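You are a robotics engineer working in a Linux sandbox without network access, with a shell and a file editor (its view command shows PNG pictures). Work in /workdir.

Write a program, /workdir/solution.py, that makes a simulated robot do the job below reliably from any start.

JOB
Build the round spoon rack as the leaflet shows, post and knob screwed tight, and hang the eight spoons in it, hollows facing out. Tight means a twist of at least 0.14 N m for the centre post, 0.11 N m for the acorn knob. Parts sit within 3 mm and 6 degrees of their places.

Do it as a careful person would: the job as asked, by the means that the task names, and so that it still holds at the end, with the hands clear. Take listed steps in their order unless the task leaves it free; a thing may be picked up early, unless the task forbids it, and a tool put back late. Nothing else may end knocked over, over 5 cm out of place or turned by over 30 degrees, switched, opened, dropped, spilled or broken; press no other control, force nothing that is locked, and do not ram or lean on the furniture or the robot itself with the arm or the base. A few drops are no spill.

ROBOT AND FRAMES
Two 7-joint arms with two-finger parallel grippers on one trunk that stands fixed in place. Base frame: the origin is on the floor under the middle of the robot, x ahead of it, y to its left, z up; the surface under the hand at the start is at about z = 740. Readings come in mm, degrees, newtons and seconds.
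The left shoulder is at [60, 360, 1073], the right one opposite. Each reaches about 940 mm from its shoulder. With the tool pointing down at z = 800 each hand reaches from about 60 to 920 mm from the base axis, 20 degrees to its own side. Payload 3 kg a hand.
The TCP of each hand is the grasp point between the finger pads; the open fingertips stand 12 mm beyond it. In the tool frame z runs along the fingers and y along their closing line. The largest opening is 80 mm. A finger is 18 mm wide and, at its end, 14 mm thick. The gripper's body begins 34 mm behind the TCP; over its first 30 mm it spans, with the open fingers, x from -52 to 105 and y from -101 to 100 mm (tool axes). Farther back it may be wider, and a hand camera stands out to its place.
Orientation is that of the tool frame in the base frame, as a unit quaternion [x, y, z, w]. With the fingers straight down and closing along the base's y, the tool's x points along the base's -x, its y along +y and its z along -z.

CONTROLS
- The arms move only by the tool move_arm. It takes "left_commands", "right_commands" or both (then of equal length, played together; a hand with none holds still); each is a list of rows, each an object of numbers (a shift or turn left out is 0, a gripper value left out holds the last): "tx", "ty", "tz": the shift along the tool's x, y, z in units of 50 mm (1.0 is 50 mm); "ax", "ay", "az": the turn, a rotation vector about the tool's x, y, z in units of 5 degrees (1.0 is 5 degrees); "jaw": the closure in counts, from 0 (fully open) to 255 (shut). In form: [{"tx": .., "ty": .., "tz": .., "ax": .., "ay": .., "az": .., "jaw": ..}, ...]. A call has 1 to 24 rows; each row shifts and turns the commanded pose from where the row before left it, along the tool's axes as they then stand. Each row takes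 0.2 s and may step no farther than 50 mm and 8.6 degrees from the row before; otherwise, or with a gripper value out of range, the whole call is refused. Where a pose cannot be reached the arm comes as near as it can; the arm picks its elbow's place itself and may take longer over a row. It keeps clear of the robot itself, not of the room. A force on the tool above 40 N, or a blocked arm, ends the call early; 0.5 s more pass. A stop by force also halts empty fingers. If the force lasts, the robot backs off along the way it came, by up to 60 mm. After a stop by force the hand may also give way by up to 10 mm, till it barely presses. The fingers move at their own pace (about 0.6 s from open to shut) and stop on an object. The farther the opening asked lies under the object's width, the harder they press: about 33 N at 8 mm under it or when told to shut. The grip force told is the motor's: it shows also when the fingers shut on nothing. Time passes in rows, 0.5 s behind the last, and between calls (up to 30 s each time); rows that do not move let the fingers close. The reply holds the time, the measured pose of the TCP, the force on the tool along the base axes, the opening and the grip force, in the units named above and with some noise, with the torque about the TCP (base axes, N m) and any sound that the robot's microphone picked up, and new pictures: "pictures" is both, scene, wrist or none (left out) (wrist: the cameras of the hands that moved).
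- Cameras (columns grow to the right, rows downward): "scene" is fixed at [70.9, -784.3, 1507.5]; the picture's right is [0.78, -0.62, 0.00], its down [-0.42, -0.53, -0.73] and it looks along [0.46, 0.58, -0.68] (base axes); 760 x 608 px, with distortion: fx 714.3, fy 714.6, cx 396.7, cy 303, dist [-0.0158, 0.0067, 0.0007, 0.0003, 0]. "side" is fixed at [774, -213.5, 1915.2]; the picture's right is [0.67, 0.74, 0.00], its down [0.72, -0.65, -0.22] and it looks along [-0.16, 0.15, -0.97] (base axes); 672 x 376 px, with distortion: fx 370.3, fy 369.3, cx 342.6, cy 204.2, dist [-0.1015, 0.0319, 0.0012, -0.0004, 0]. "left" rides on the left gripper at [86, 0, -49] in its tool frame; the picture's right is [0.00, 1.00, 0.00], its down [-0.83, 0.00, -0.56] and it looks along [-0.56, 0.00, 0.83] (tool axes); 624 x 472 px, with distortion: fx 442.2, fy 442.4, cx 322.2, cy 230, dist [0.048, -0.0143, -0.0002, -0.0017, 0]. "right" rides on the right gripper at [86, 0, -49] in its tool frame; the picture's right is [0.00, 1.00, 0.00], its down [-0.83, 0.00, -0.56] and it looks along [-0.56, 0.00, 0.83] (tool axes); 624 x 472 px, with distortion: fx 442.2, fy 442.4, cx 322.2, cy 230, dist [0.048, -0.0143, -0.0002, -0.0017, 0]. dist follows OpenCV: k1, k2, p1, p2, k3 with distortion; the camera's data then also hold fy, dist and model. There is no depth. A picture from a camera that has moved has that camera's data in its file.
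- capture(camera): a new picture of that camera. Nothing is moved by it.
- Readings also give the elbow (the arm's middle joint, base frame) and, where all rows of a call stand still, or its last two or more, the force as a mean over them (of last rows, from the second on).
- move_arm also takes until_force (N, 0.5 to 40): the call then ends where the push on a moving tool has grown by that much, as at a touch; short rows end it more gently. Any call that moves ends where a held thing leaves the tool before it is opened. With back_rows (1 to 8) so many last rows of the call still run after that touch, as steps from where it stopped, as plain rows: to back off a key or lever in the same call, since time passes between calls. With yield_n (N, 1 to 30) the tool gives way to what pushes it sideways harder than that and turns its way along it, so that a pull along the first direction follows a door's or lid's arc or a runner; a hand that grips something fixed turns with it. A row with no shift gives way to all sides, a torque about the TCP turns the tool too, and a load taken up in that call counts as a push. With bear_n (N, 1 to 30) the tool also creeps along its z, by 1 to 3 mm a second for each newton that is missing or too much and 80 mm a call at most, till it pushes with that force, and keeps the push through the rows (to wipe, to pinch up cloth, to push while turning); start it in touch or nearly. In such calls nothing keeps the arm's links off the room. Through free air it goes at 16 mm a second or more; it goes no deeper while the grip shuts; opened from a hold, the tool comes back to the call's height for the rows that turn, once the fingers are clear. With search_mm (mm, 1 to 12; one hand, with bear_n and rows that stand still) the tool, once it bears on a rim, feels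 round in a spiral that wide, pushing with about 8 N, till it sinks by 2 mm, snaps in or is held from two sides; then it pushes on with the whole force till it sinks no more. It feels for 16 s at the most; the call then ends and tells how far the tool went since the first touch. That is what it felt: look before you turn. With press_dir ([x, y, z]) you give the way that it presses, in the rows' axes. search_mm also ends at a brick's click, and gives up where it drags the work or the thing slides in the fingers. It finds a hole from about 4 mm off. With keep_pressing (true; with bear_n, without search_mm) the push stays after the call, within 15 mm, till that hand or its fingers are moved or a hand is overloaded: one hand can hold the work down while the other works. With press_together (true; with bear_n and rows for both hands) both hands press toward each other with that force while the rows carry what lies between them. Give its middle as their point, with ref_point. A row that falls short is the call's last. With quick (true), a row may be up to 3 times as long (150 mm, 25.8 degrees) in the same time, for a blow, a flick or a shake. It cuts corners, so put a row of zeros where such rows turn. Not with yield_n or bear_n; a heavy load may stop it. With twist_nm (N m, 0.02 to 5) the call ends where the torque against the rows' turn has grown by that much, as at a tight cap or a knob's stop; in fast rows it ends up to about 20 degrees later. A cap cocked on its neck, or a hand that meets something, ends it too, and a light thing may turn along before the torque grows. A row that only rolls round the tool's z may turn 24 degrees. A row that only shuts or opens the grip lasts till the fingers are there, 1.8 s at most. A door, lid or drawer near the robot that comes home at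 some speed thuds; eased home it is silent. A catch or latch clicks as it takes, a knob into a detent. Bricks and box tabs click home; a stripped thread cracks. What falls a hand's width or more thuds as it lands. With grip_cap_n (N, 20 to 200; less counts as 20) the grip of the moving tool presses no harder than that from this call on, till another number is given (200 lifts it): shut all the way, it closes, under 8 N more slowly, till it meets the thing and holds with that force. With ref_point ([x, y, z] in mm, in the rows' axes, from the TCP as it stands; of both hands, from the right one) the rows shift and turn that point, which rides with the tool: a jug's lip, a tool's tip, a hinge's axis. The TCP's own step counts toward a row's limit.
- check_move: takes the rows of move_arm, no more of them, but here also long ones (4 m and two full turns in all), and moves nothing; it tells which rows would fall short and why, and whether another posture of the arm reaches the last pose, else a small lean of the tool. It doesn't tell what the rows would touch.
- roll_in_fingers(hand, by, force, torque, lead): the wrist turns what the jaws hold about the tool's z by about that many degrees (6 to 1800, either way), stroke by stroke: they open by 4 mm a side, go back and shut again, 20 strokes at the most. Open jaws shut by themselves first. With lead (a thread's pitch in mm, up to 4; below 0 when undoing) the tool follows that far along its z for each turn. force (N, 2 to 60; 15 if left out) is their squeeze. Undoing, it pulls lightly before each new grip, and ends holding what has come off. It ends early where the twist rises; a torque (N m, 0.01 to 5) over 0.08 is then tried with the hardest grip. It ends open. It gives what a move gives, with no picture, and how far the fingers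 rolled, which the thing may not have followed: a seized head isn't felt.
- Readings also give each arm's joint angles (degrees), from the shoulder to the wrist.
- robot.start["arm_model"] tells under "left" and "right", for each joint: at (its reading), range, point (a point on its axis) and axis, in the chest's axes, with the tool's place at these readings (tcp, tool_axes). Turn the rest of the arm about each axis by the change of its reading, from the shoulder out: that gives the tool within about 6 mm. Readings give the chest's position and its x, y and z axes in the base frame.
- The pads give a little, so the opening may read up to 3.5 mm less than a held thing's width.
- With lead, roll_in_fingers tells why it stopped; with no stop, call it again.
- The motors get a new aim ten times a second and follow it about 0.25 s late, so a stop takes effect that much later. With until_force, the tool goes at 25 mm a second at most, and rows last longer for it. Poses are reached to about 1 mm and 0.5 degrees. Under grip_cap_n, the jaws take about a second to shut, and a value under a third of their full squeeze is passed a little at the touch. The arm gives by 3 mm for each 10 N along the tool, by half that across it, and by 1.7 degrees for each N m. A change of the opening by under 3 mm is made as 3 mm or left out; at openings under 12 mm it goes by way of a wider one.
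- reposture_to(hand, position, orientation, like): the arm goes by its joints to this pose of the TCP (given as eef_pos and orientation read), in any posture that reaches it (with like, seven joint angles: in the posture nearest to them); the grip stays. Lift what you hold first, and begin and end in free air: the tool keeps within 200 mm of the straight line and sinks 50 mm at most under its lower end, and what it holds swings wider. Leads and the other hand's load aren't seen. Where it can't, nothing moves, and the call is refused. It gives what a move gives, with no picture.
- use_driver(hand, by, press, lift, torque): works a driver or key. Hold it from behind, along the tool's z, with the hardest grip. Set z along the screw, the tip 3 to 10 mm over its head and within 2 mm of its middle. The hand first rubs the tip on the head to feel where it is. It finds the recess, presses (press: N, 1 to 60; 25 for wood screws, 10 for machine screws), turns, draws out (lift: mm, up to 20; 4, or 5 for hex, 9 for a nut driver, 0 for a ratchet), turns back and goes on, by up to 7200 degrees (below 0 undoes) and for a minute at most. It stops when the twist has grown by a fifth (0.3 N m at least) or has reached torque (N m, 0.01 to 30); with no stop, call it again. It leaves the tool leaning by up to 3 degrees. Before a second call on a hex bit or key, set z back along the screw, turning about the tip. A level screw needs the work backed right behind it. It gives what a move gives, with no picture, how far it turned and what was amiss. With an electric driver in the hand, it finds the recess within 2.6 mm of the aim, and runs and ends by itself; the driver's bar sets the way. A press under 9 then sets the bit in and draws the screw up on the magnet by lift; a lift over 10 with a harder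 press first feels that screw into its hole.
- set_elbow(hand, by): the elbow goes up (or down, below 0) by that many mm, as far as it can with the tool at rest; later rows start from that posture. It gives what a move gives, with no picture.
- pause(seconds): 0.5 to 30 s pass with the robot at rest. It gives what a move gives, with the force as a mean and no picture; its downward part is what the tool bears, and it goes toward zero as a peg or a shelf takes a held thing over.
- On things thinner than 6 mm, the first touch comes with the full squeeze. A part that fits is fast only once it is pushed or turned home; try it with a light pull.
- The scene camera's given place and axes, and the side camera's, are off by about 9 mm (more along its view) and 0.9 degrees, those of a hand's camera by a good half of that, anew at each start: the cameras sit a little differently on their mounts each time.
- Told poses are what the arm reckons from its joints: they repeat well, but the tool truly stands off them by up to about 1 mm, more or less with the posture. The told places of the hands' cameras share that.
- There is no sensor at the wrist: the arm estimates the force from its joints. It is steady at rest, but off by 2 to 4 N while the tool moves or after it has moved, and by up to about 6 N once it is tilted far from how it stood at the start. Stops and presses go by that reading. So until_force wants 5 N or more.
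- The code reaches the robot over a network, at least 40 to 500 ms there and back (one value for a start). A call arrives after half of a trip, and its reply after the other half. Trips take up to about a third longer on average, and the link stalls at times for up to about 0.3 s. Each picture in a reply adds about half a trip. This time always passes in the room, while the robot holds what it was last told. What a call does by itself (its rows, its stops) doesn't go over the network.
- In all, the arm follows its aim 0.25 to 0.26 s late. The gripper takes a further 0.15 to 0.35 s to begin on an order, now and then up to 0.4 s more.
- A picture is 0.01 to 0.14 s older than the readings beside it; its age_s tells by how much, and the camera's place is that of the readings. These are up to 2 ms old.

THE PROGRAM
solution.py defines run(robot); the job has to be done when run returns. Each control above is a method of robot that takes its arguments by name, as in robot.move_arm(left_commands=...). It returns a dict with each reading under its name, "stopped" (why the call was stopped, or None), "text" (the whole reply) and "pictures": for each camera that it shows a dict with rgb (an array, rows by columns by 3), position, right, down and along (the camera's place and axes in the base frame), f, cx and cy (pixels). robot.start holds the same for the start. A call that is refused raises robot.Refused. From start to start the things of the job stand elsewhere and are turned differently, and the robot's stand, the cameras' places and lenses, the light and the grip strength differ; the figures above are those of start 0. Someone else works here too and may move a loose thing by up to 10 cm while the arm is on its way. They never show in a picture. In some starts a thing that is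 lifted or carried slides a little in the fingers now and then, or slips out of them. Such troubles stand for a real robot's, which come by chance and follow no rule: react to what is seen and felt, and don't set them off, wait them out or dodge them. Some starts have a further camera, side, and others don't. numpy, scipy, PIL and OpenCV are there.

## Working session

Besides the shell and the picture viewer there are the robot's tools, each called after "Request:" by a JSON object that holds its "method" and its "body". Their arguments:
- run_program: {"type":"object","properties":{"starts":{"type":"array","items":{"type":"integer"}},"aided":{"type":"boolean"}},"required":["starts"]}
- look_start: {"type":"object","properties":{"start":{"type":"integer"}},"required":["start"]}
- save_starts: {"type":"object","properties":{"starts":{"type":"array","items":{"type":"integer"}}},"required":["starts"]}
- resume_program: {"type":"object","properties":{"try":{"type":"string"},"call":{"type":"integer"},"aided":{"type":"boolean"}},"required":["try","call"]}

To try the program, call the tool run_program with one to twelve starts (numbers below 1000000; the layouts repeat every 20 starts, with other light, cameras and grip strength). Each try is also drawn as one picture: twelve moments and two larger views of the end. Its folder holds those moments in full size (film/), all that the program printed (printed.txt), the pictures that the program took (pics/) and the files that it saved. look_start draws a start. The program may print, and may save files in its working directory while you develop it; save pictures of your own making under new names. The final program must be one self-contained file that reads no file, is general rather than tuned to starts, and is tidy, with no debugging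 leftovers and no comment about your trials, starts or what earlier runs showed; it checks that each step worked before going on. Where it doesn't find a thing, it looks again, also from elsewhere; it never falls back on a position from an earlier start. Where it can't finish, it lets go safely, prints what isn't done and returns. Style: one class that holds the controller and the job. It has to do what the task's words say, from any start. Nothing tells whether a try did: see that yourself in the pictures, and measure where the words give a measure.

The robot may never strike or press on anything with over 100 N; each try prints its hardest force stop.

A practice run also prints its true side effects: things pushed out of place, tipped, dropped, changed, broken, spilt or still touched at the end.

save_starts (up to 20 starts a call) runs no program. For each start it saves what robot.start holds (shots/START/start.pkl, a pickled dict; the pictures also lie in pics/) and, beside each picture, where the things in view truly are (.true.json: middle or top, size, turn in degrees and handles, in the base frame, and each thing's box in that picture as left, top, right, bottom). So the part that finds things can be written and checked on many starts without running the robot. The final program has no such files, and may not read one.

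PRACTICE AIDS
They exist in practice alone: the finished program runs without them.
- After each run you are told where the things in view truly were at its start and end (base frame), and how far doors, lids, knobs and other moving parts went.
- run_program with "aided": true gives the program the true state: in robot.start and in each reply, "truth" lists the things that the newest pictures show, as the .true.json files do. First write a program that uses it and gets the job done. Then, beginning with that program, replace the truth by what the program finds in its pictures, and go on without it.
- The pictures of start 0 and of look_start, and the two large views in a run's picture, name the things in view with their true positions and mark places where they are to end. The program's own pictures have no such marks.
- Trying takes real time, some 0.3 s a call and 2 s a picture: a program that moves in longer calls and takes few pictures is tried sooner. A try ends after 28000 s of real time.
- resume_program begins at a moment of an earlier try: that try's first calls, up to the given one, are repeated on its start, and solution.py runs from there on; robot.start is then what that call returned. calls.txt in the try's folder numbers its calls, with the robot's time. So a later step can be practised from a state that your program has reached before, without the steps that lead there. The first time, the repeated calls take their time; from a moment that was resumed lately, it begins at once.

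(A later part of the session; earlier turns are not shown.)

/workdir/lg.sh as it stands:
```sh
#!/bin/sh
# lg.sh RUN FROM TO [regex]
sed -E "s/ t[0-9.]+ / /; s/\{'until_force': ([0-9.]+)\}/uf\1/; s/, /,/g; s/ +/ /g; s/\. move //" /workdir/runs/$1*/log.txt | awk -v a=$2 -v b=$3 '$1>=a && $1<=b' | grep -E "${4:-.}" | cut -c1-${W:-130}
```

```bash
cd /workdir && cat pv.py; ls runs/053_start177 | grep -v ck | head; python3 pv.py 053_start177 1124 1169 1186 1178
```

```text
import sys,pickle,cv2,numpy as np
from PIL import Image
# pv.py run n n n ... [run2 n ...]  -> v/a.png, 2 or 3 wide
ims=[]; run=None
for a in sys.argv[1:]:
    if '_' in a: run=a; continue
    p=pickle.load(open(f'/workdir/runs/{run}/p{a}.pkl','rb'))[1]; im=cv2.imdecode(p['rgb'],1); im=np.uint8(255*(im/255)**.75)
    cv2.putText(im,f'{run[-3:]} {a}',(5,18),0,0.6,(255,255,0),2); ims.append(im)
w=2 if len(ims)<=4 else 3
while len(ims)%w and len(ims)>w: ims.append(ims[0]*0)
im=np.vstack([np.hstack(ims[i:i+w]) for i in range(0,len(ims),w)])
if w==3: im=cv2.resize(im,None,fx=0.75,fy=0.75,interpolation=cv2.INTER_AREA)
Image.fromarray(im).save('/workdir/v/a.png')
calls.txt
film
film.png
log.txt
p1002.pkl
p1013.pkl
p1027.pkl
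p1035.pkl
p1042.pkl
p1053.pkl
```

View /workdir/v/a.png

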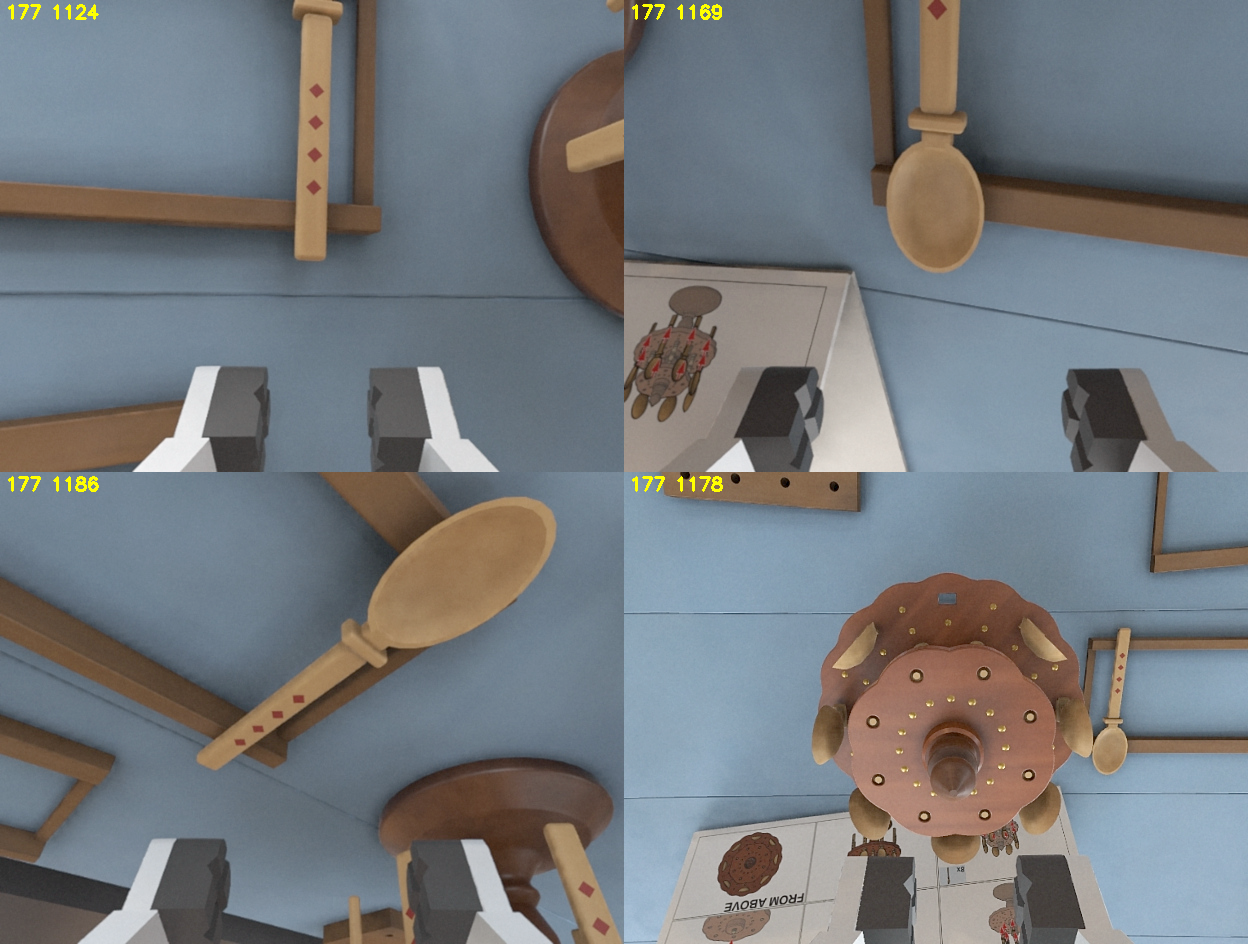

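```bash
cd /workdir && W=150 ./lg.sh 053_start169 800 840 | grep -v '^[0-9]* \. repo' | cut -c1-150 | head -60; ls runs/053_start169 | grep -E '^p8[0-3]'; W=150 ./lg.sh 053_start169 1075 1100 | grep -v '^[0-9]* \. repo' | cut -c1-150 | head -30
```

```text
 800 r [602.8,-283.9,917.6] F[1.0,-0.6,1.8] Tz0.23 w34.3 q[7,12,1,128,0,39,-100] uf8 STOP stopped in row 20 (right hand): the force on the tool change
 801 r [602.1,-284.3,918.2] F[0.7,-0.2,1.0] Tz0.14 w34.3 q[7,12,1,128,0,39,-100] 
 801 < lower = -0.84
 801 < insert = -0.84
 801 < fit_in = -0.84
 801 > let_go right 55 spare=11
 802 r [602.1,-284.3,918.1] F[0.9,-0.4,0.3] Tz0.15 w45.6 q[7,12,1,128,0,39,-100] 
 803 r [601.9,-284.6,973.1] F[1.8,0.4,-2.9] Tz-0.17 w45.6 q[6,6,2,126,0,47,-101] 
 804 hung 0.77 ([-0.7,-1.5,-0.3],<x-1.1 z[0.3,0.2,57.3]>)
 804 < attempt = True
 804 wall 2135 cpu 168 {'reposture_to': 409,'capture': 114,'move_arm': 1269}
 804 > attempt hang_spoon
 804 > hang_spoon
 804 > fetch spoon
 804 > pick spoon
 804 > grasp left spoon ([325.2,119.5,757.5],<x145.4 z[57.0,-5.7,0.0]>)
 805 . repo r [498.7,-467.6,1088.9] F[1.7,-0.4,-0.8] Tz0.11 w45.6 q[-5,-18,-7,135,-5,62,-64] 
 806 . repo r [329.5,-560.0,1149.9] F[2.8,-1.2,0.5] Tz0.01 w45.6 q[-21,-42,-12,144,-8,77,-28] 
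 807 l [330.2,559.7,1150.4] F[1.3,-1.7,-0.1] Tz-0.03 w22.4 q[-21,-42,-12,144,-8,77,-28] 
 808 . repo l [474.3,356.4,1006.7] F[0.1,-0.5,0.9] Tz0.09 w22.4 q[4,-18,-2,149,-5,50,2] 
 809 . repo l [394.7,112.8,844.6] F[1.3,-0.7,1.4] Tz0.08 w22.4 q[29,6,7,153,-2,21,32] 
 811 l [393.4,113.5,815.0] F[0.7,-0.3,0.4] Tz0.11 w22.4 q[30,11,6,153,-4,16,34] 
 811 > home_in left [0.0,0.0,0.0] [393.0,113.3,760.0] <x174.4 z[0.0,0.0,-57.3]> (14,6)
 812 l [393.4,112.9,779.1] F[0.8,-0.4,1.3] Tz0.07 w22.4 q[31,18,4,152,-6,11,36] uf14 STOP stopped in row 10 (left hand): the force on the tool changed
 812 ! home_in Trouble the left hand met something on its way down
 812 ! grasp Trouble the left hand met something on its way down
 812 ! pick Trouble the left hand met something on its way down
 812 ! fetch Trouble the left hand met something on its way down
 812 ! hang_spoon Trouble the left hand met something on its way down
 812 > back_off
 813 l [393.8,112.6,849.2] F[1.7,0.1,0.3] Tz0.03 w22.4 q[29,5,7,154,-2,22,32] 
 813 < attempt = False
 813 wall 2155 cpu 170 {'reposture_to': 416,'capture': 114,'move_arm': 1278}
 813 > attempt review
 813 > review
 813 > count_spoons
 813 > find_rack
 814 . repo l [472.5,355.5,1008.4] F[0.1,-1.9,0.0] Tz0.15 w22.4 q[4,-19,-3,149,-5,50,2] 
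 815 . repo l [329.9,559.8,1150.4] F[1.8,-1.1,-0.3] Tz0.06 w22.4 q[-20,-42,-13,144,-9,77,-28] 
 816 . repo r [469.6,-426.5,1153.9] F[1.7,-0.6,-3.0] Tz-0.03 w45.6 q[-3,-21,-5,127,-2,81,-6] 
 817 . repo r [533.3,-205.8,1116.5] F[1.6,-1.5,-1.1] Tz-0.06 w45.6 q[8,-2,9,111,4,84,16] 
 818 < find_rack = view818
 819 . repo r [619.6,-204.7,1135.8] F[2.7,-1.8,-0.6] Tz-0.07 w45.6 q[7,30,8,65,5,118,16] 
 820 spoons 0.00 0.00 1.00 1.00 0.00 0.00 0.00 0.00
 820 < attempt = True
 820 wall 2169 cpu 171 {'reposture_to': 427,'capture': 116,'move_arm': 1278}
 820 > attempt hang_spoon
 820 > hang_spoon
 820 > fetch spoon
 820 > pick spoon
 820 > grasp left spoon ([323.4,120.1,757.5],<x145.5 z[57.0,-5.6,0.0]>)
 821 . repo r [521.2,-440.1,1196.9] F[0.2,-0.6,0.3] Tz-0.04 w45.6 q[-7,-6,-2,104,-1,98,-6] 
 822 . repo r [329.4,-560.4,1150.1] F[0.6,1.1,-0.1] Tz0.06 w45.6 q[-21,-42,-12,144,-9,78,-28] 
 823 l [330.1,560.4,1149.8] F[1.0,-0.2,1.0] Tz0.02 w22.4 q[-20,-42,-13,144,-9,77,-28] 
 824 . repo l [473.6,353.3,1006.2] F[0.8,0.1,0.3] Tz0.07 w22.4 q[6,-18,-4,149,-4,50,2] 
 825 . repo l [392.3,112.7,846.2] F[1.0,-0.8,0.8] Tz0.01 w22.4 q[27,5,9,154,-3,21,34] 
 827 l [392.7,113.2,815.7] F[1.0,0.8,1.3] Tz-0.05 w22.4 q[32,11,4,153,-3,16,33] 
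 827 > home_in left [0.0,0.0,0.0] [393.1,112.9,760.0] <x174.4 z[0.0,0.0,-57.3]> (14,6)
 828 l [393.6,112.5,779.0] F[-0.9,1.7,11.2] Tz0.06 w22.4 q[33,18,2,151,-4,11,34] uf14 
 829 l [394.0,112.3,779.4] F[1.3,0.7,3.2] Tz0.04 w22.4 q[33,18,2,152,-4,10,34] uf14 STOP stopped in row 3 (left hand): the force on the tool changed b
p804.pkl
p810.pkl
p818.pkl
p82.pkl
p820.pkl
p826.pkl
p835.pkl
p837.pkl
1075 hung 0.77 ([-0.8,0.1,-0.1],<x-0.0 z[0.3,0.3,57.3]>)
1075 < attempt = True
1075 wall 2951 cpu 240 {'reposture_to': 672,'capture': 155,'move_arm': 1694}
1075 > attempt hang_spoon
1075 > hang_spoon
1075 > fetch spoon
1075 > pick spoon
1075 > grasp left spoon ([323.4,119.7,757.5],<x145.5 z[57.0,-5.6,0.0]>)
1075 ! grasp OutOfReach the spoon cannot be gripped there
1075 < pick = False
1075 > draw_out spoon
1075 > bring_near spoon (([323.4,119.7,757.5],<x145.5 z[57.0,-5.6,0.0]>))
1075 > grasp left spoon ([323.4,119.7,757.5],<x145.5 z[57.0,-5.6,0.0]>) (70,11) 0
1075 ! grasp OutOfReach the spoon cannot be gripped there
1075 > grasp right spoon ([323.4,119.7,757.5],<x145.5 z[57.0,-5.6,0.0]>) (70,11) 0
1075 ! grasp OutOfReach the spoon cannot be gripped there
1075 > grasp left spoon ([323.4,119.7,757.5],<x145.5 z[57.0,-5.6,0.0]>) (15,11) 0
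1077 l [329.6,560.3,1150.0] F[1.1,-0.1,-0.3] Tz0.06 w22.4 q[-20,-42,-12,144,-9,78,-28] 
1081 l [338.6,118.1,815.2] F[0.1,-0.9,1.2] Tz0.1 w22.4 q[41,6,0,161,0,13,35] 
1081 > home_in left [0.0,0.0,0.0] [339.0,118.2,760.0] <x174.0 z[0.0,0.0,-57.3]> (14,6)
1082 l [339.3,118.5,774.3] F[1.8,-0.7,1.7] Tz0.05 w22.4 q[41,15,0,159,0,6,35] uf14 
1083 l [338.3,118.0,767.3] F[2.4,-0.2,4.6] Tz0.06 w22.1 q[41,17,0,159,0,4,35] uf14 
1083 < home_in = [339.5,118.0,760.0]
1084 l [338.3,117.9,767.4] F[2.5,-0.5,2.3] Tz0.08 w22.4 q[41,17,0,159,0,4,35] uf10 STOP stopped in row 2 (left hand): the force on the tool changed by
1084 > close_on left spoon ([324.1,119.7,757.5],<x145.1 z[57.0,-6.0,0.0]>) 15 11 1.50
1085 l [338.3,118.0,767.5] F[2.6,-0.4,1.3] Tz0.05 w9.9 q[41,17,0,159,0,4,35] 
1086 l [338.3,117.7,797.2] F[1.9,-1.3,-1.2] Tz0.05 w9.9 q[41,10,0,160,0,10,35] 
1087 l [338.1,118.1,831.9] F[0.9,-1.0,-0.8] Tz0.04 w9.9 q[40,2,0,162,0,16,35] 
1087 > set_down left
1087 > put_down left [480.0,60.0,740.0] ((1.50,751.00,<x31.1 z[-28.7,-49.6,0.0]>),(1.00,751.00,<x61.1 z[0.0,-57.3,0.0]>),(0.50,751.00,<x91.1 z[28.6,-4
```

```bash
cd /workdir && cat src/15_parts.py
```

```text
# ---------------------------------------------------------------- the parts, each with z along its axis

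def turned(*profile):
    """Convex pieces of a turned part from (height, radius) pairs."""
    rings = [ring(radius, 48 if radius > 20 else 24) + height * Z for height, radius in profile]
    return [np.r_[low, high] for low, high in zip(rings, rings[1:])]


def brick(xs, ys, zs):
    return np.array(list(product(xs, ys, zs)), float)


def standing(headings=(0,)):
    return [(TABLE, turn(Z, heading)) for heading in headings]


def lying(height, headings=(0,), dip=0.0, roll=0.0):
    return [(TABLE + height, turn(Z, heading) @ turn(Y, 90 + dip) @ turn(Z, roll)) for heading in headings]


def part(name, pieces, shade, rests, bulk=(), count=1, marks=(), mark=None, upper=None, lower=None, step=1):
    """A kind of part.

    rests are the ways in which it may lie on the table, and bulk the cylinders (from, to, radius) that
    cover it. marks are small spots of another hue; mark gives the way the hue differs and their radius.
    upper and lower tell where (place on its axis, width) it is held when upright and when lying.
    It fits its place again after each turn by step.
    """
    points = np.concatenate(pieces)
    spread = length(points[:, :2])
    return Record(name=name, pieces=pieces, shade=shade, rests=rests, bulk=bulk, count=count,
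                  marks=np.reshape(marks, (-1, 3)), mark=mark, upper=upper, lower=lower, step=step,
                  middle=np.average(points, 0, spread ** 2), radius=spread.max(), height=points[:, 2].max())


TRAY, WHEEL_HEIGHT, STUD_LENGTH = 17.5, 125.0, 34.0
NAIL, DIAMOND = (-1, 2.2), (1, 2.1)
HALF_SPINDLE = [(0, 2.5), (1.5, 3.5), (10, 3.5), (10, 6.6), (13, 6.6), (15.5, 4.8), (18, 5.9), (21.5, 4.4), (29, 6.4),
                (34, 4.8), (36.8, 6.9)]
BOWL = np.concatenate([ring(1, 32) @ np.array([[0, 18, 0], [0, 0, 27.5], [0, 0, 0]]) * size + [depth, 0, 128.5]
                       for depth, size in ((3, 1), (0, 0.96), (-4, 0.78), (-7, 0.4))])

FOOT = part("foot", turned((0, 65), (8, 65), (14, 50), (26, 21), (36, 11), (68, 17.5), (98, 10), (111, 9), (120, 22),
                           (125, 22), (125, 3.9), (157, 3.9), (159, 2.7)),
            "solid", [standing()], [(0, 30, 65), (30, 159, 22)])
WHEEL = part("wheel", turned((0, 96), (12, 96)), "red", [standing()], [(0, 12, 98), (12, 26, 18)],
             marks=np.r_[ring(32, 16), ring(66, 16), ring(82, 8, 22.5)] + 12 * Z, mark=NAIL, upper=(26, 36))
CROWN = part("crown", turned((0, 61), (10, 61)), "red", [standing()], [(0, 10, 63), (10, 22, 18)],
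             marks=ring(32, 16) + 10 * Z, mark=NAIL, upper=(23.8, 36), step=45)
POST = part("post", turned((0, 14), (10, 14), (15, 10.8), (21, 13), (27, 10.8), (32, 14), (42, 14),
                           (42, 3.7), (69, 3.7), (72, 2.2)),
            "wood", [lying(14, range(0, 360, 10)), standing()], [(0, 72, 14)], upper=(43, 28), lower=(6, 28))
KNOB = part("knob", turned((0, 14), (14, 14), (17.5, 8.5), (23, 11.3), (27, 12), (31, 10.3), (40, 2)),
            "wood", [lying(16, range(0, 360, 15), dip=8), standing()], [(0, 40, 14)], upper=(16, 28), lower=(3, 28))
SPINDLE = part("spindle", turned(*HALF_SPINDLE, *[(76 - z, r) for z, r in HALF_SPINDLE[::-1]]),
               "pale", [lying(6.5, range(-120, 60, 6)), standing()], [(0, 76, 6.5)], 8, upper=(66, 13), lower=(18, 13))
# A spoon's origin is the end of its handle, and its hollow faces along x.
SPOON = part("spoon", [brick((-2.7, 2.7), (-5.4, 5.4), (0.8, 102)), brick((-4.2, 4.2), (-8.8, 8.8), (92, 97)), BOWL],
             "pale", [lying(TRAY, range(0, 360, 5), roll=180)], [(0, 100, 7), (105, 156, 18)], 8,
             [(3, 0, z) for z in (26, 38, 50, 62)], DIAMOND, upper=(133.5, 36), lower=(70, 11), step=360)
# The ways (height of the origin, axes) in which a spoon lies on a tray or on the table, with its hollow up or
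# down, and a spindle on the table, on the block or on the mounted wheel.
ON_WHEEL = lying(WHEEL_HEIGHT + 18.5, range(0, 180, 6))
BEDS = {"spoon": lying(TRAY, roll=180) + lying(2.7, dip=-2.7, roll=180) + lying(3.5),
        "spindle": lying(6.5) + lying(22.5) + ON_WHEEL[:1]}
# Further places (on the axis, width) by which a lying part can be drawn out of a narrow spot.
HOLDS = {"spoon": [(15, 11), (128, 36)], "spindle": [(38, 13), (58, 13)], "post": [(36, 28)], "knob": []}
BLOCK = part("block", [brick((-82, 82), (-40, 40), (0, 16))], "wood", [standing(range(0, 180, 6))], [(0, 16, 42)])
LEAFLET_EDGE = part("leaflet", [brick((0, 40), (-213, 213), (0, 1))], "solid", [standing(range(-40, 41, 3))])

# The nails that show once the crown is on.
CAGE = part("cage", WHEEL.pieces, "red", [], marks=np.r_[CROWN.marks + 68 * Z, WHEEL.marks[16:]], mark=NAIL)

KINDS = WHEEL, CROWN, FOOT, BLOCK, SPOON, POST, KNOB, SPINDLE

BLOCK_HOLES = brick((-63, -21, 21, 63), (-22, 22), (6,))
# How far from the rack's axis a thing has to lie for a hand to get down to it beside the wheel.
HAND_ROOM = 205.0
TENON, HANDLE, THREAD, RIM = 10.0, 92.0, 8.0, 2.5
# The pitch of each thread and the angle through which it runs to its stop.
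THREADS = {"post": (2.0, 1440.0), "knob": (1.25, 2160.0)}
FIRST_STROKE, TWIST = 260.0, 15.0
# Where the parts belong, in the frame of the wheel on its foot.
SEATS = {"foot": [(-WHEEL_HEIGHT * Z, np.eye(3))], "wheel": [(0 * Z, np.eye(3))], "post": [(26 * Z, np.eye(3))],
         "crown": [(68 * Z, np.eye(3))], "knob": [(90 * Z, np.eye(3))],
         "spindle": [(spoke + (12 - TENON) * Z, np.eye(3)) for spoke in ring(50, 8, 22.5)],
         "spoon": [(spoke + (12 - HANDLE) * Z, turn(Z, heading_of(spoke))) for spoke in ring(82, 8)]}
# Level discs (height over the wheel's seat, radius) that hide from a camera what the rack hides.
RACK_DISCS = (-90, 25), (-60, 20), (-30, 20), (0, 100), (12, 100), (45, 90), (80, 85)
# Where a spoon may be brought before it goes over its slot, in the frame of its seat, best first.
GATES = np.array([[45, 0, HANDLE + 40], [0, 0, HANDLE + 70], [45, 0, HANDLE + 20]])
# How the hand may lean to take a lying part; a part that is to be passed on leaves room for less.
PASSING_LEANS, MOVING_LEANS = (0, -12, 10, -24), (0, 14, -14, 28, -26, 40, 48, 62)
# A part has entered its place once no more than this share of the way in is left.
ENTERED = 0.72
# The spots around a measured place at which a part is tried, in turn.
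TRIALS = np.r_[np.zeros((2, 3)), ring(1.3, 2), ring(1.3, 2, 90), ring(2.0, 4, 45)]


def solids_of(shape, pose):
    return [box(placed((low + high) / 2 * Z, pose), [45 * (shape is BLOCK), 0, (high - low) / 2], pose[1], radius)
            for low, high, radius in shape.bulk]


def balls_of(shape, pose):
    return [(*placed(spoke + z * Z, pose), min(radius, 18)) for low, high, radius in shape.bulk
            for z in np.linspace(low + 6, high - 6, 1 + int((high - low) / 18))
            for spoke in (ring(radius - 18, 16) if radius > 18 else np.zeros((1, 3)))]


def holds_of(shape, pose):
    """The ways (hold, skew of the jaws) to take a part that is only to be moved, best first."""
    if is_upright(pose):
        return [(shape.upper, 0)]
    holds = [shape.lower] + HOLDS[shape.name]
    by_ends = [((shape.height / 2, shape.height), 90)] * (shape is POST or shape is SPINDLE)
    return [(hold, 0) for hold in holds] + by_ends + [(hold, skew) for skew in (22, -22, 42, -42) for hold in holds]


def opening_for(width, skew):
    return min(80, width + (11 if width < 20 else 18) + 18 * bool(skew))


def is_upright(pose):
    return pose[1][2, 2] > 0.8


def bearing(pose):
    return heading_of(pose[1][:, 0 if is_upright(pose) else 2])
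```

```bash
cd /workdir && python3 pv.py 053_start169 810 826 1080 818; cat runs/053_start169/calls.txt | sed -n '810,813p' | cut -c1-300; cat src/10_geom.py
```

```text
810 1336.1 s capture
811 1339.4 s move_arm
812 1342.2 s move_arm
813 1343.9 s move_arm


# ---------------------------------------------------------------- geometry and the arms

def turn(axis, degrees):
    return Rotation.from_rotvec(np.multiply.outer(degrees, axis), degrees=True).as_matrix()


def unit(vector):
    return vector / np.linalg.norm(vector, axis=-1, keepdims=True)


def length(vector):
    return np.linalg.norm(vector, axis=-1)


def toward(heading):
    return turn(Z, heading)[..., 0]


def heading_of(vector):
    return np.degrees(np.arctan2(vector[..., 1], vector[..., 0]))


def wrapped(angle, period=360.0):
    return (angle + period / 2) % period - period / 2


def ring(radius, count, first=0.0):
    return radius * toward(first + np.arange(count) * 360.0 / count)


def placed(points, pose):
    return points @ pose[1].T + pose[0]


def chained(frame, pose):
    return placed(pose[0], frame), frame[1] @ pose[1]


def relative(frame, pose):
    return (pose[0] - frame[0]) @ frame[1], frame[1].T @ pose[1]


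def tilt_of(axes):
    return np.degrees(np.arccos(np.clip(axes[2, 2], -1, 1)))


def facing(heading, lean=0.0):
    """Tool axes with the fingers down and the camera looking toward the heading.

    A lean of PLUMB points the camera straight down, one of -90 the fingers along the heading.
    """
    return turn(Z, heading) @ turn(Y, lean) @ np.diag([-1.0, 1.0, -1.0])


def viewpoint(target, distance, heading, lean):
    """The tool pose at which the hand camera has the target in the middle of its picture."""
    axes = facing(heading, lean)
    return target - axes @ (LENS + distance * turn(Y, -PLUMB) @ Z), axes


def rows_of(steps):
    """Rows for steps (shift, turn) in the tool frame, cut to tenths so that no rounding error piles up."""
    steps = np.diff(np.round(np.cumsum(steps, 0), 1), axis=0, prepend=0) / [50, 50, 50, 5, 5, 5]
    return [dict(zip(("tx", "ty", "tz", "ax", "ay", "az"), step)) for step in steps.tolist()]


def read_arm(start, hand):
    """The arm's joints in the base frame, with balls (link, centre, radius) that cover it."""
    model = start["arm_model"][hand]
    chest, frame = np.array(start["chest position"]), np.array(start["chest axes"])
    point, axis = np.array(model["point"]) @ frame + chest, unit(np.array(model["axis"]) @ frame)
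    tcp = np.array(model["tcp"]) @ frame + chest
    tool = Rotation.from_matrix((np.array(model["tool_axes"]) @ frame).T).as_matrix()
    fore = axis[4] * np.sign(axis[4] @ (point[4] - point[3]))
    balls = [(2, point[1] + share * (point[2] - point[1]), 70) for share in (0.5, 0.75, 1)]
    balls += [(4, point[4] - back * fore, 62) for back in (384, 320, 260, 200)]
    for side in (-1, 1):
        balls.append((2, point[3] + side * 45 * axis[3], 65))
        balls += [(4, point[4] - back * fore + side * out * axis[5], radius)
                  for back, out, radius in ((150, 45, 55), (80, 72, 50), (0, 72, 58))]
    balls.append((5, point[4], 55))
    balls += [(5, tcp - back * tool[:, 2], 50) for back in (190, 240)]
    across = np.linspace(-82, 82, 9)
    hand_balls = [(0, y, -55, 22) for y in across] + [(x, y, -78, 22) for x in (-10, 10) for y in across]
    hand_balls += [(0, 0, -130, 48), (0, -62, -128, 32), (0, 62, -128, 32), (-36, 0, -58, 22), (-36, 0, -80, 22),
                   (93, 0, -59, 21), (68, 0, -80, 12), (46, 0, -97, 12)]
    balls += [(6, tcp + tool @ ball[:3], ball[3]) for ball in hand_balls]
    link, centre, radius = map(np.array, zip(*balls))
    low, high = np.array(model["range"]).T
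    return Record(at=np.array(model["at"]), low=low, high=high, point=point, axis=axis, tcp=tcp, tool=tool,
                  link=link, centre=centre, radius=radius)


def link_moves(arm, postures):
    """How each of the seven links is turned and shifted in each posture, against the model."""
    axes, shift, moves = np.eye(3), np.zeros(3), []
    for joint in range(7):
        step = turn(arm.axis[joint], postures[:, joint] - arm.at[joint])
        shift = shift + (axes @ (arm.point[joint] - step @ arm.point[joint])[..., None])[..., 0]
        axes = axes @ step
        moves.append((axes, shift))
    return (np.stack(part, 1) for part in zip(*moves))


def tool_poses(arm, postures):
    axes, shift = link_moves(arm, postures)
    return axes[:, 6] @ arm.tcp + shift[:, 6], axes[:, 6] @ arm.tool


def body_balls(arm, postures, extra=()):
    """Centres (posture, ball, xyz) and radii of the arm's balls and of more in the tool frame."""
    extra = np.reshape(extra, (-1, 4))
    link = np.r_[arm.link, np.full(len(extra), 6)]
    centre = np.r_[arm.centre, arm.tcp + extra[:, :3] @ arm.tool.T]
    axes, shift = link_moves(arm, postures)
    return (axes[:, link] @ centre[..., None])[..., 0] + shift[:, link], np.r_[arm.radius, extra[:, 3]]


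def solve_postures(arm, positions, orientations, postures, steps, ease=0.0):
    """Damped least squares from the given postures; ease draws the joints off their limits."""
    middle, half = (arm.low + arm.high) / 2, (arm.high - arm.low) / 2
    for step in range(steps + 1):
        axes, shift = link_moves(arm, postures)
        tcp = axes[:, 6] @ arm.tcp + shift[:, 6]
        twist = Rotation.from_matrix(orientations @ (axes[:, 6] @ arm.tool).swapaxes(1, 2)).as_rotvec()
        error = np.c_[(positions - tcp) / 300, twist]
        if step == steps:
            return postures, 300 * length(error)
        joints = (axes @ arm.axis[..., None])[..., 0]
        levers = tcp[:, None] - (axes @ arm.point[..., None])[..., 0] - shift
        gain = np.concatenate([np.cross(joints, levers) / 300, joints], 2)
        inverse = gain @ np.linalg.inv(gain.swapaxes(1, 2) @ gain + 1e-3 * np.eye(6))
        change = inverse @ error[..., None]
        if ease and step < steps - 6:
            used = (postures - middle) / half
            wish = -ease * (3 * used ** 7 * [1, 1, 1, 0.1, 1, 1, 1] + 0.15 * used * [1, 0, 1, 0, 1, 0, 0])[..., None]
            change += wish - inverse @ (gain.swapaxes(1, 2) @ wish)
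        change *= np.minimum(1, 0.4 / (np.abs(change).max(1, keepdims=True) + 1e-9))
        postures = np.clip(postures + np.degrees(change[..., 0]), arm.low, arm.high)


def box(centre, half, axes=np.eye(3), rounding=0.0):
    return Record(centre=np.array(centre, float), half=np.array(half, float), axes=axes, rounding=rounding)


def drum(place, radius, bottom, top):
    return box([place[0], place[1], (bottom + top) / 2], [0, 0, (top - bottom) / 2], rounding=radius)


def distance_to(solid, points):
    beyond = np.abs((points - solid.centre) @ solid.axes) - solid.half
    around = length(np.maximum(beyond[..., :2], 0)) - solid.rounding
    return np.hypot(np.maximum(around, 0), np.maximum(beyond[..., 2], 0))
```

View /workdir/v/a.png

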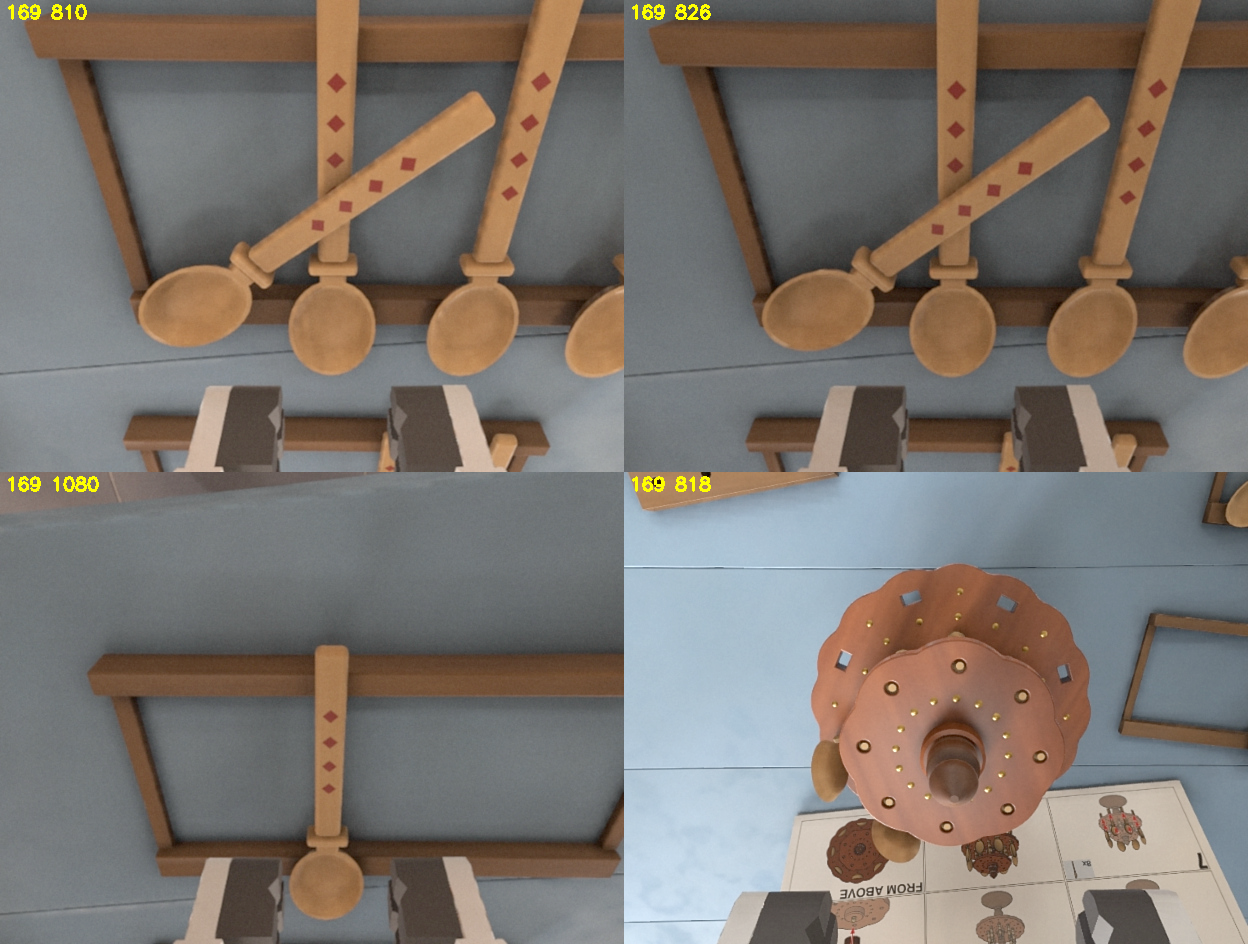

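```bash
cd /workdir && cat src/60_job.py
```

```text
    # ------------------------------------------------------------ fitting parts

    def come_over(self, ways, gates):
        """Carries the held part to a gate (an offset) of the best of the ways (cost, target, heading) in.

        Gives the number of that way.
        """
        options = []
        for cost, target, heading in ways:
            place, axes = self.tool_for(RIGHT, target, heading)
            options += [(cost + rank / 2, [(place + offset, axes) for offset in (target[1] @ gate, gate[2] / 2 * Z, 0)])
                        for rank, gate in enumerate(gates)]
        return self.reach(RIGHT, options) // len(gates)

    def insert(self, target, heading, depth, force, offset):
        """Sets the held part into its place, which it enters depth mm higher; gives the way that is left."""
        point, (_, axes) = self.held[RIGHT].pose[0], self.tool_for(RIGHT, target, heading)
        aim = self.home_in(RIGHT, point, target[0] + axes @ offset + depth * Z, axes, (11, 7, 3)) - depth * Z
        gap = self.lower(RIGHT, aim, 8)
        if force > 8 and gap < ENTERED * depth:
            gap = self.lower(RIGHT, aim, force)
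        return gap

    def fit_in(self, seat, heading, depth, force):
        """Tries the held part at its seat on the rack, measuring both anew each time, till it enters.

        Gives the way that is left.
        """
        for offset in TRIALS:
            place, axes = self.tool_for(RIGHT, chained(self.rack, seat), heading)
            if not self.move(RIGHT, place + (depth + 18) * Z, axes, step=15, rest=1, until_force=14):
                self.shift(RIGHT, 30 * Z, step=15)
                break
            self.see_load(RIGHT, self.check_rack())
            gap = self.insert(chained(self.rack, seat), heading, depth, force, offset)
            if gap < ENTERED * depth:
                return gap
            self.shift(RIGHT, (depth - gap + 8) * Z, step=10)
        raise Trouble(f"the {self.held[RIGHT].shape.name} does not go into its place")

    def hemmed_in(self, shape):
        """The parts of a kind that are so near the foot that the wheel would keep the hands from them."""
        return [pose for pose in self.loose[shape.name] for foot in self.loose["foot"]
                if length((placed(shape.lower[0] * Z, pose) - foot[0])[:2]) < HAND_ROOM]

    def make_room(self):
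        """Stands post and knob up, and gets them and the spoons out from under the place of the wheel."""
        self.upend(KNOB)
        self.upend(POST)
        self.empty_hands()
        for shape in (POST, KNOB, SPOON, SPOON, SPOON):
            if self.stale or not self.loose["foot"]:
                self.search(FOOT, RIGHT, anywhere=True)
            self.bring_near(shape, self.hemmed_in(shape))

    def mount_wheel(self):
        """Sets the large wheel on the stud of the foot."""
        self.make_room()
        self.park(LEFT)
        self.search(FOOT, RIGHT)
        seat = self.loose["foot"][0][0] + WHEEL_HEIGHT * Z
        headings = range(-60, 61, 20)
        heading = headings[self.reach(RIGHT, [
            (abs(heading) / 30, [(seat + rise * Z, facing(heading)) for rise in (90, 26)]) for heading in headings])]
        match = fit(FOOT, self.loose["foot"][0], [self.look(RIGHT)], [4, 4, 0.3, 0.7, 0.7, 0], (seat, np.eye(3)))
        if not convincing(FOOT, match):
            raise Trouble("the foot is not where it was")
        target = np.r_[placed(WHEEL_HEIGHT * Z, match.pose)[:2], seat[2]], np.eye(3)
        self.fetch(WHEEL)
        self.come_over([(0, target, heading)], [(STUD_LENGTH + 35) * Z])
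        for offset in TRIALS[1:]:
            self.see_load(RIGHT, self.look(RIGHT))
            gap = self.insert(target, heading, STUD_LENGTH, 8, offset)
            if abs(gap) < 3:
                self.rack = target[0], turn(Z, heading_of(chained(self.pose(RIGHT), self.held[RIGHT].pose)[1][:, 0]))
                self.built = [(shape, SEATS[shape.name][0]) for shape in (FOOT, WHEEL)]
                self.loose["foot"] = []
                self.let_go(RIGHT, 70, spare=20)
                return
            self.shift(RIGHT, (STUD_LENGTH + 20 - gap) * Z, step=10)
            if gap < 0:
                break
        raise Trouble("the wheel does not go onto the stud")

    def clear_wheel(self):
        """Takes a spindle off the wheel that has fallen onto it, if one is missing from the table."""
        if self.stale:
            self.take_stock(self.read_views(self.sweep()))
        if len(self.loose["spindle"]) < len(self.open_seats(SPINDLE)):
            view = self.find_rack()
            view.screens = []
            guesses = candidates(SPINDLE, [view], ON_WHEEL, self.rack[0], 100)
            self.bring_near(SPINDLE, recognise(SPINDLE, guesses, [view]))

    def mount_spindle(self):
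        """Presses a spindle into the next free hole of the wheel."""
        if not any(self.held.values()):
            self.clear_wheel()
        self.fetch(SPINDLE)
        seat = self.open_seats(SPINDLE)[0]
        inward = heading_of(-self.rack[1] @ seat[0])
        ways = [(abs(skew) / 20, chained(self.rack, seat), inward + skew) for skew in range(-180, 180, 15)]
        gap = self.fit_in(seat, ways[self.come_over(ways, [85 * Z])][2], TENON, 20)
        if gap < -9:
            raise Trouble("the spindle did not meet the wheel")
        if gap > 1.5:
            match = self.see_load(RIGHT, self.look(RIGHT))
            if not convincing(SPINDLE, match) or length((match.pose[0] - placed(seat[0], self.rack))[:2]) > 4.5:
                self.shift(RIGHT, 80 * Z, step=10)
                if not convincing(SPINDLE, match):
                    self.set_down(RIGHT)
                raise Trouble("the spindle has turned in the fingers")
        self.built.append((SPINDLE, seat))
        self.let_go(RIGHT, 50, spare=11)

    def straighten(self, seat, lean):
        """Draws a spindle upright by shutting the jaws on it over its hole, and presses it home."""
        along, width = SPINDLE.upper
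        across = heading_of(self.rack[1] @ lean)
        headings = [(abs(skew) / 10, facing(across + side + skew))
                    for side in (-90, 90) for skew in (0, 15, -15, 30, -30)]
        self.jaws(RIGHT, width + 13)
        grip = seat[0] + (along + 2) * Z
        axes = headings[self.reach(RIGHT, [(cost, [(placed(grip + height * Z, self.rack), axes) for height in (60, 0)])
                                           for cost, axes in headings])][1]
        self.check_rack()
        aside = self.rack[1] @ lean * max(0, 0.9 - 3 / length(lean))
        aim = self.home_in(RIGHT, np.zeros(3), placed(grip, self.rack) + aside, axes, (22, 12, 4, 0)) - aside
        self.close_on(RIGHT, SPINDLE, chained(self.rack, seat), along, width)
        if aside.any():
            self.move(RIGHT, aim + 2 * Z, step=3)
        self.lower(RIGHT, aim - 5 * aside.any() * Z, 16)
        self.let_go(RIGHT, 50, spare=11)

    def mount_crown(self):
        """Sets the spindles upright and presses the crown onto their tenons."""
        self.empty_hands()
        for _ in range(4):
            leaning = [(seat, lean) for seat, lean in self.count_spindles() if length(lean) > 1.1]
            if self.open_seats(SPINDLE):
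                raise Trouble("a spindle is missing from the wheel")
            if not leaning:
                break
            for seat, lean in leaning:
                self.straighten(seat, lean)
        self.fetch(CROWN)
        seat = SEATS["crown"][0]
        ways = [(abs(heading) / 30, chained(self.rack, seat), heading) for heading in range(-60, 61, 15)]
        gap = self.fit_in(seat, ways[self.come_over(ways, [65 * Z])][2], POST.height - 42, 22)
        if abs(gap) > 2.2:
            self.shift(RIGHT, (65 - gap) * Z, step=10)
            raise Trouble("the crown does not go down over the spindles")
        self.built.append((CROWN, seat))
        self.let_go(RIGHT, 50, spare=20)

    # ------------------------------------------------------------ screwing

    def wind_back(self, poses, rise):
        """Takes the right hand over the one of the poses from which it can best turn clockwise; gives its number."""
        swings = turn(Z, -np.linspace(0, FIRST_STROKE, 7))
        return self.reach(RIGHT, [(0, [(place + rise * Z, axes)] + [(place, swing @ axes) for swing in swings])
                                  for place, axes in poses])

    def start_thread(self, shape):
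        """Sets the post or the knob on its stud and turns it till the thread draws it down."""
        self.upend(shape)
        self.fetch(shape)
        seat, (pitch, _), headings = SEATS[shape.name][0], THREADS[shape.name], range(-180, 180, 15)
        heading = headings[self.wind_back([self.tool_for(RIGHT, chained(self.rack, seat), h) for h in headings], 45)]
        for offset in TRIALS[1:6]:
            self.check_rack()
            target = chained(self.rack, seat)
            point, (_, axes) = self.held[RIGHT].pose[0], self.tool_for(RIGHT, target, heading)
            aim = self.home_in(RIGHT, point, target[0] + THREAD * Z + axes @ offset, axes, (14, 9, 5))
            self.lower(RIGHT, aim - 3 * Z, 6)
            self.shift(RIGHT, -3 * Z, rest=2)
            top = self.pose(RIGHT)[0][2]
            self.roll(RIGHT, FIRST_STROKE, 12, pitch)
            drawn = top - self.pose(RIGHT)[0][2]
            log("top", top - aim[2], drawn)
            self.shift(RIGHT, 3 * Z)
            if drawn > 0.5 * pitch * FIRST_STROKE / 360 and abs(top - aim[2]) < 5:
                self.built.append((shape, seat))
                self.driven[shape.name] = FIRST_STROKE
                self.let_go(RIGHT, 45)
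                return
            self.roll(RIGHT, -FIRST_STROKE - 10, 12, pitch)
            self.shift(RIGHT, 35 * Z, step=10)
        raise Trouble(f"the thread of the {shape.name} does not catch")

    def grip_screw(self, shape, afresh=False):
        """Shuts the right hand on the mounted post or knob."""
        (along, width), (pitch, run) = shape.upper, THREADS[shape.name]
        grip = SEATS[shape.name][0][0] + (along + pitch / 360 * max(0, run - self.driven[shape.name])) * Z
        if afresh:
            self.park(LEFT)
            self.jaws(RIGHT, width + 14)
            self.wind_back([(placed(grip, self.rack), facing(heading)) for heading in range(-180, 180, 15)], 50)
            self.check_rack()
        self.move(RIGHT, placed(grip, self.rack), step=15, rest=1)
        if not width - 5 < self.jaws(RIGHT, 0) < width + 1.5:
            self.jaws(RIGHT, width + 14)
            raise Trouble(f"the right hand missed the {shape.name}")

    def twist(self):
        """Turns the right hand a little way clockwise and tells whether the rack turned with it."""
        before = self.spun
        self.roll(RIGHT, TWIST, 4)
        self.see_rack(self.look(RIGHT), np.arange(-5, TWIST + 6, 5))
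        log("twist", self.spun - before, self.spun)
        return self.spun - before > TWIST / 2

    def press(self, force):
        """Presses down on what the right hand holds, or takes the push off it."""
        self.move(RIGHT, np.r_[self.aim[RIGHT][0][:2], self.pose(RIGHT)[0][2] - force / STIFFNESS], rest=1)

    def tighten(self, shape):
        """Runs the post or the knob down and twists it hard, with a push that keeps the foot from slipping.

        The thread is at its stop when the rack, not pushed, turns with the hand.
        """
        name, width, (pitch, run) = shape.name, shape.upper[1], THREADS[shape.name]
        self.grip_screw(shape, afresh=True)
        while (stroke := min(240, run - self.driven[name])) > 1:
            self.press(5)
            self.roll(RIGHT, stroke, 16, pitch)
            self.driven[name] += stroke
            self.press(0)
            self.jaws(RIGHT, width + 12)
            self.roll(RIGHT, -stroke, 23.5)
            self.see_rack(self.look(RIGHT), (0, 5, 10, 15))
            self.grip_screw(shape)
        at_stop = False
        for _ in range(4):
            self.press(11)
            for _ in range(3):
                self.twist()
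            self.press(0)
            was_at_stop, at_stop = at_stop, self.twist()
            if was_at_stop and at_stop:
                self.tight.append(name)
                break
        self.jaws(RIGHT, width + 14)
        self.shift(RIGHT, 60 * Z, step=15)
        self.find_rack()
        if name not in self.tight:
            raise Trouble(f"the {name} is not tight yet")

    def turn_rack(self, degrees):
        """Turns the rack clockwise by its knob, taking most of its weight."""
        goal = self.spun + degrees
        self.grip_screw(KNOB, afresh=True)
        self.shift(RIGHT, 2 * Z)
        for _ in range(int(FIRST_STROKE / TWIST)):
            if self.spun > goal - TWIST / 2:
                break
            self.twist()
        self.shift(RIGHT, -2 * Z)
        self.jaws(RIGHT, KNOB.upper[1] + 14)
        self.shift(RIGHT, 60 * Z, step=15)

    # ------------------------------------------------------------ moving the rack

    def rack_handle(self):
        """The screwed part by which the rack can be lifted, if there is one."""
        shape = KNOB if self.mounted(CROWN) else POST
        return shape if shape.name in self.tight else None

    def carry_rack(self, spots):
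        """Lifts the rack over what lies on the table and stands it on the best of the spots (cost, place)."""
        shape = self.rack_handle()
        grip = placed(SEATS[shape.name][0][0] + shape.upper[0] * Z, self.rack)
        ways = [(cost, (spot - grip) * [1, 1, 0], facing(heading))
                for cost, spot in spots for heading in range(-90, 91, 30)]
        self.park(LEFT)
        self.jaws(RIGHT, shape.upper[1] + 14)
        offset = ways[self.reach(RIGHT, [(cost, [(grip + way, axes) for way in (50 * Z, 0, offset + 50 * Z, offset)])
                                         for cost, offset, axes in ways])][1]
        self.check_rack()
        self.grip_screw(shape)
        start = self.aim[RIGHT][0]
        if self.shift(RIGHT, 52 * Z, step=6):
            self.shift(RIGHT, offset, step=8, rest=1, until_force=10)
        if self.width(RIGHT) > shape.upper[1] - 8:
            self.move(RIGHT, np.r_[self.aim[RIGHT][0][:2], start[2] - 1], step=4, rest=1)
        self.rack = self.rack[0] + (self.aim[RIGHT][0] - start) * [1, 1, 0], self.rack[1]
        self.jaws(RIGHT, shape.upper[1] + 14)
        self.shift(RIGHT, 60 * Z, step=15)
        self.find_rack()

    def set_rack_aside(self, point):
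        """Stands the rack on bare table, far enough from a point near it for a hand to get down there."""
        if not self.rack_handle() or length((point - self.rack[0])[:2]) > HAND_ROOM + 40:
            return
        places = GROUND[::8, ::8][self.room[::8, ::8] > FOOT.radius + 6]
        for solid in self.solids(but=("rack",)):
            spare = FOOT.radius + 10 if solid.centre[2] < TABLE + 25 else WHEEL.radius + 60
            places = places[distance_to(solid, places + (solid.centre[2] - TABLE) * Z) > spare]
        far, away = (length((places - other)[:, :2]) for other in (self.rack[0], point))
        cost = far / 60 + np.maximum(0, HAND_ROOM + 60 - away) / 15
        spots = [(cost[number], places[number]) for number in np.argsort(cost)[:40:3] if away[number] > HAND_ROOM - 30]
        if spots:
            self.home = self.home or self.rack
            self.carry_rack(spots)

    def put_rack_back(self):
        if self.home and length(self.rack[0] - self.home[0]) > 15:
            self.empty_hands()
            self.carry_rack([(0, self.home[0])])
            if length(self.rack[0] - self.home[0]) > 15:
                raise Trouble("the rack is not back in its place")
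        self.home = None

    # ------------------------------------------------------------ the spoons

    def near_slots(self, turns):
        """For each clockwise turn of the rack, the free slots that the right hand could then serve."""
        headings = np.arange(-210, -14, 15)
        grip = placed(SPOON.upper[0] * Z, SEATS["spoon"][0])
        options = [(0, [(self.rack[0] + turn(Z, heading) @ (grip + way), facing(heading + 180)) for way in (gate, 0)])
                   for heading, gate in product(headings, GATES)]
        served = np.unique([headings[number // len(GATES)]
                            for cost, number, _ in self.rate(RIGHT, options, but=(LEFT,)) if cost < 14])
        return [[seat for seat in self.open_seats(SPOON)
                 if np.sum(np.abs(wrapped(heading_of(self.rack[1] @ seat[0]) - angle - served)) <= 15) > 1]
                for angle in turns]

    def hang_spoon(self):
        """Hangs a spoon in a free slot with its hollow outward, and looks whether it hangs there."""
        turns = np.arange(0, FIRST_STROKE, TWIST)
        slots = self.near_slots(turns)
        if not slots[0] and not any(self.held.values()):
            counts = np.array([len(seats) for seats in slots])
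            self.turn_rack(turns[np.convolve(counts, [1, 3, 1], "same").argmax()])
            return self.count_spoons()
        self.fetch(SPOON)
        seats = slots[0] or self.open_seats(SPOON)
        seat = seats[self.come_over([(0, chained(self.rack, seat), 0) for seat in seats], GATES)]
        gap = self.fit_in(seat, 0, HANDLE, 8)
        if abs(gap) > 6:
            self.shift(RIGHT, (HANDLE + 20 - gap) * Z, step=15)
            raise Trouble("the spoon does not go down into its slot")
        self.let_go(RIGHT, 55, spare=11)
        pose = chained(self.rack, seat)
        match = fit(SPOON, pose, [self.look(RIGHT)], [1, 1, 3, 3, 3, 3], (placed(HANDLE * Z, pose), pose[1]))
        log("hung", match.outline, relative(pose, match.pose))
        if match.outline < 0.35:
            self.stale = True
            raise Trouble("the spoon does not hang in its slot")
        self.built.append((SPOON, seat))

    # ------------------------------------------------------------ the job

    def steps_left(self):
        """The steps (name, action) of the leaflet that are not done yet, in their order."""
        steps = [
            (self.calibrated, "survey the table", self.survey),
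            (self.mounted(WHEEL), "set the large wheel on the foot", self.mount_wheel),
            (self.mounted(POST), "start the centre post", lambda: self.start_thread(POST)),
            ("post" in self.tight, "tighten the centre post", lambda: self.tighten(POST)),
            (not self.home, "put the rack back", self.put_rack_back),
            (not self.open_seats(SPINDLE), "set the spindles", self.mount_spindle),
            (self.mounted(CROWN), "press the crown on", self.mount_crown),
            (self.mounted(KNOB), "start the knob", lambda: self.start_thread(KNOB)),
            ("knob" in self.tight, "tighten the knob", lambda: self.tighten(KNOB)),
            (not self.open_seats(SPOON), "hang the spoons", self.hang_spoon),
            (abs(wrapped(self.spun)) < 20, "turn the rack back", lambda: self.turn_rack(-self.spun % 360))]
        return [(name, action) for done, name, action in steps if not done]

    def back_off(self):
        """Lets go of the rack and lifts each hand that is down among the things."""
        for hand in (RIGHT, LEFT):
            if not self.held[hand] and self.now[hand + "_grip_force"] > 5:
                self.jaws(hand, self.width(hand) + 12)
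            if self.clearance(hand, self.posture(hand)[None], self.carried(hand), but=(RIGHT,))[0] < 20:
                self.shift(hand, 70 * Z, step=15)

    def attempt(self, action):
        """Does one step and tells whether it worked."""
        for step in (action, self.back_off):
            try:
                step()
                return step is action
            except (Trouble, self.robot.Refused) as trouble:
                print(f"Trouble: {trouble}.")
        return False

    def do_job(self):
        """Works through the leaflet, trying a failed step anew, and ends with both hands empty and clear."""
        failures = most = 0
        for _ in range(120):
            if not self.steps_left() or failures == 12:
                break
            if not self.attempt(self.steps_left()[0][1]):
                failures += 1
                if failures % 3 == 0:
                    self.attempt(self.empty_hands)
                if self.rack and not self.held[RIGHT]:
                    self.attempt(self.review)
            if len(self.built) > most:
                failures, most = 0, len(self.built)
        for hand in HANDS:
            if self.held[hand]:
                self.attempt(lambda: self.set_down(hand))
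        for hand in HANDS:
            self.attempt(lambda: self.park(hand))
        left = [name for name, _ in self.steps_left()]
        print("Not done: " + "; ".join(left) + "." if left else "The rack is built and its eight spoons hang in it.")
```

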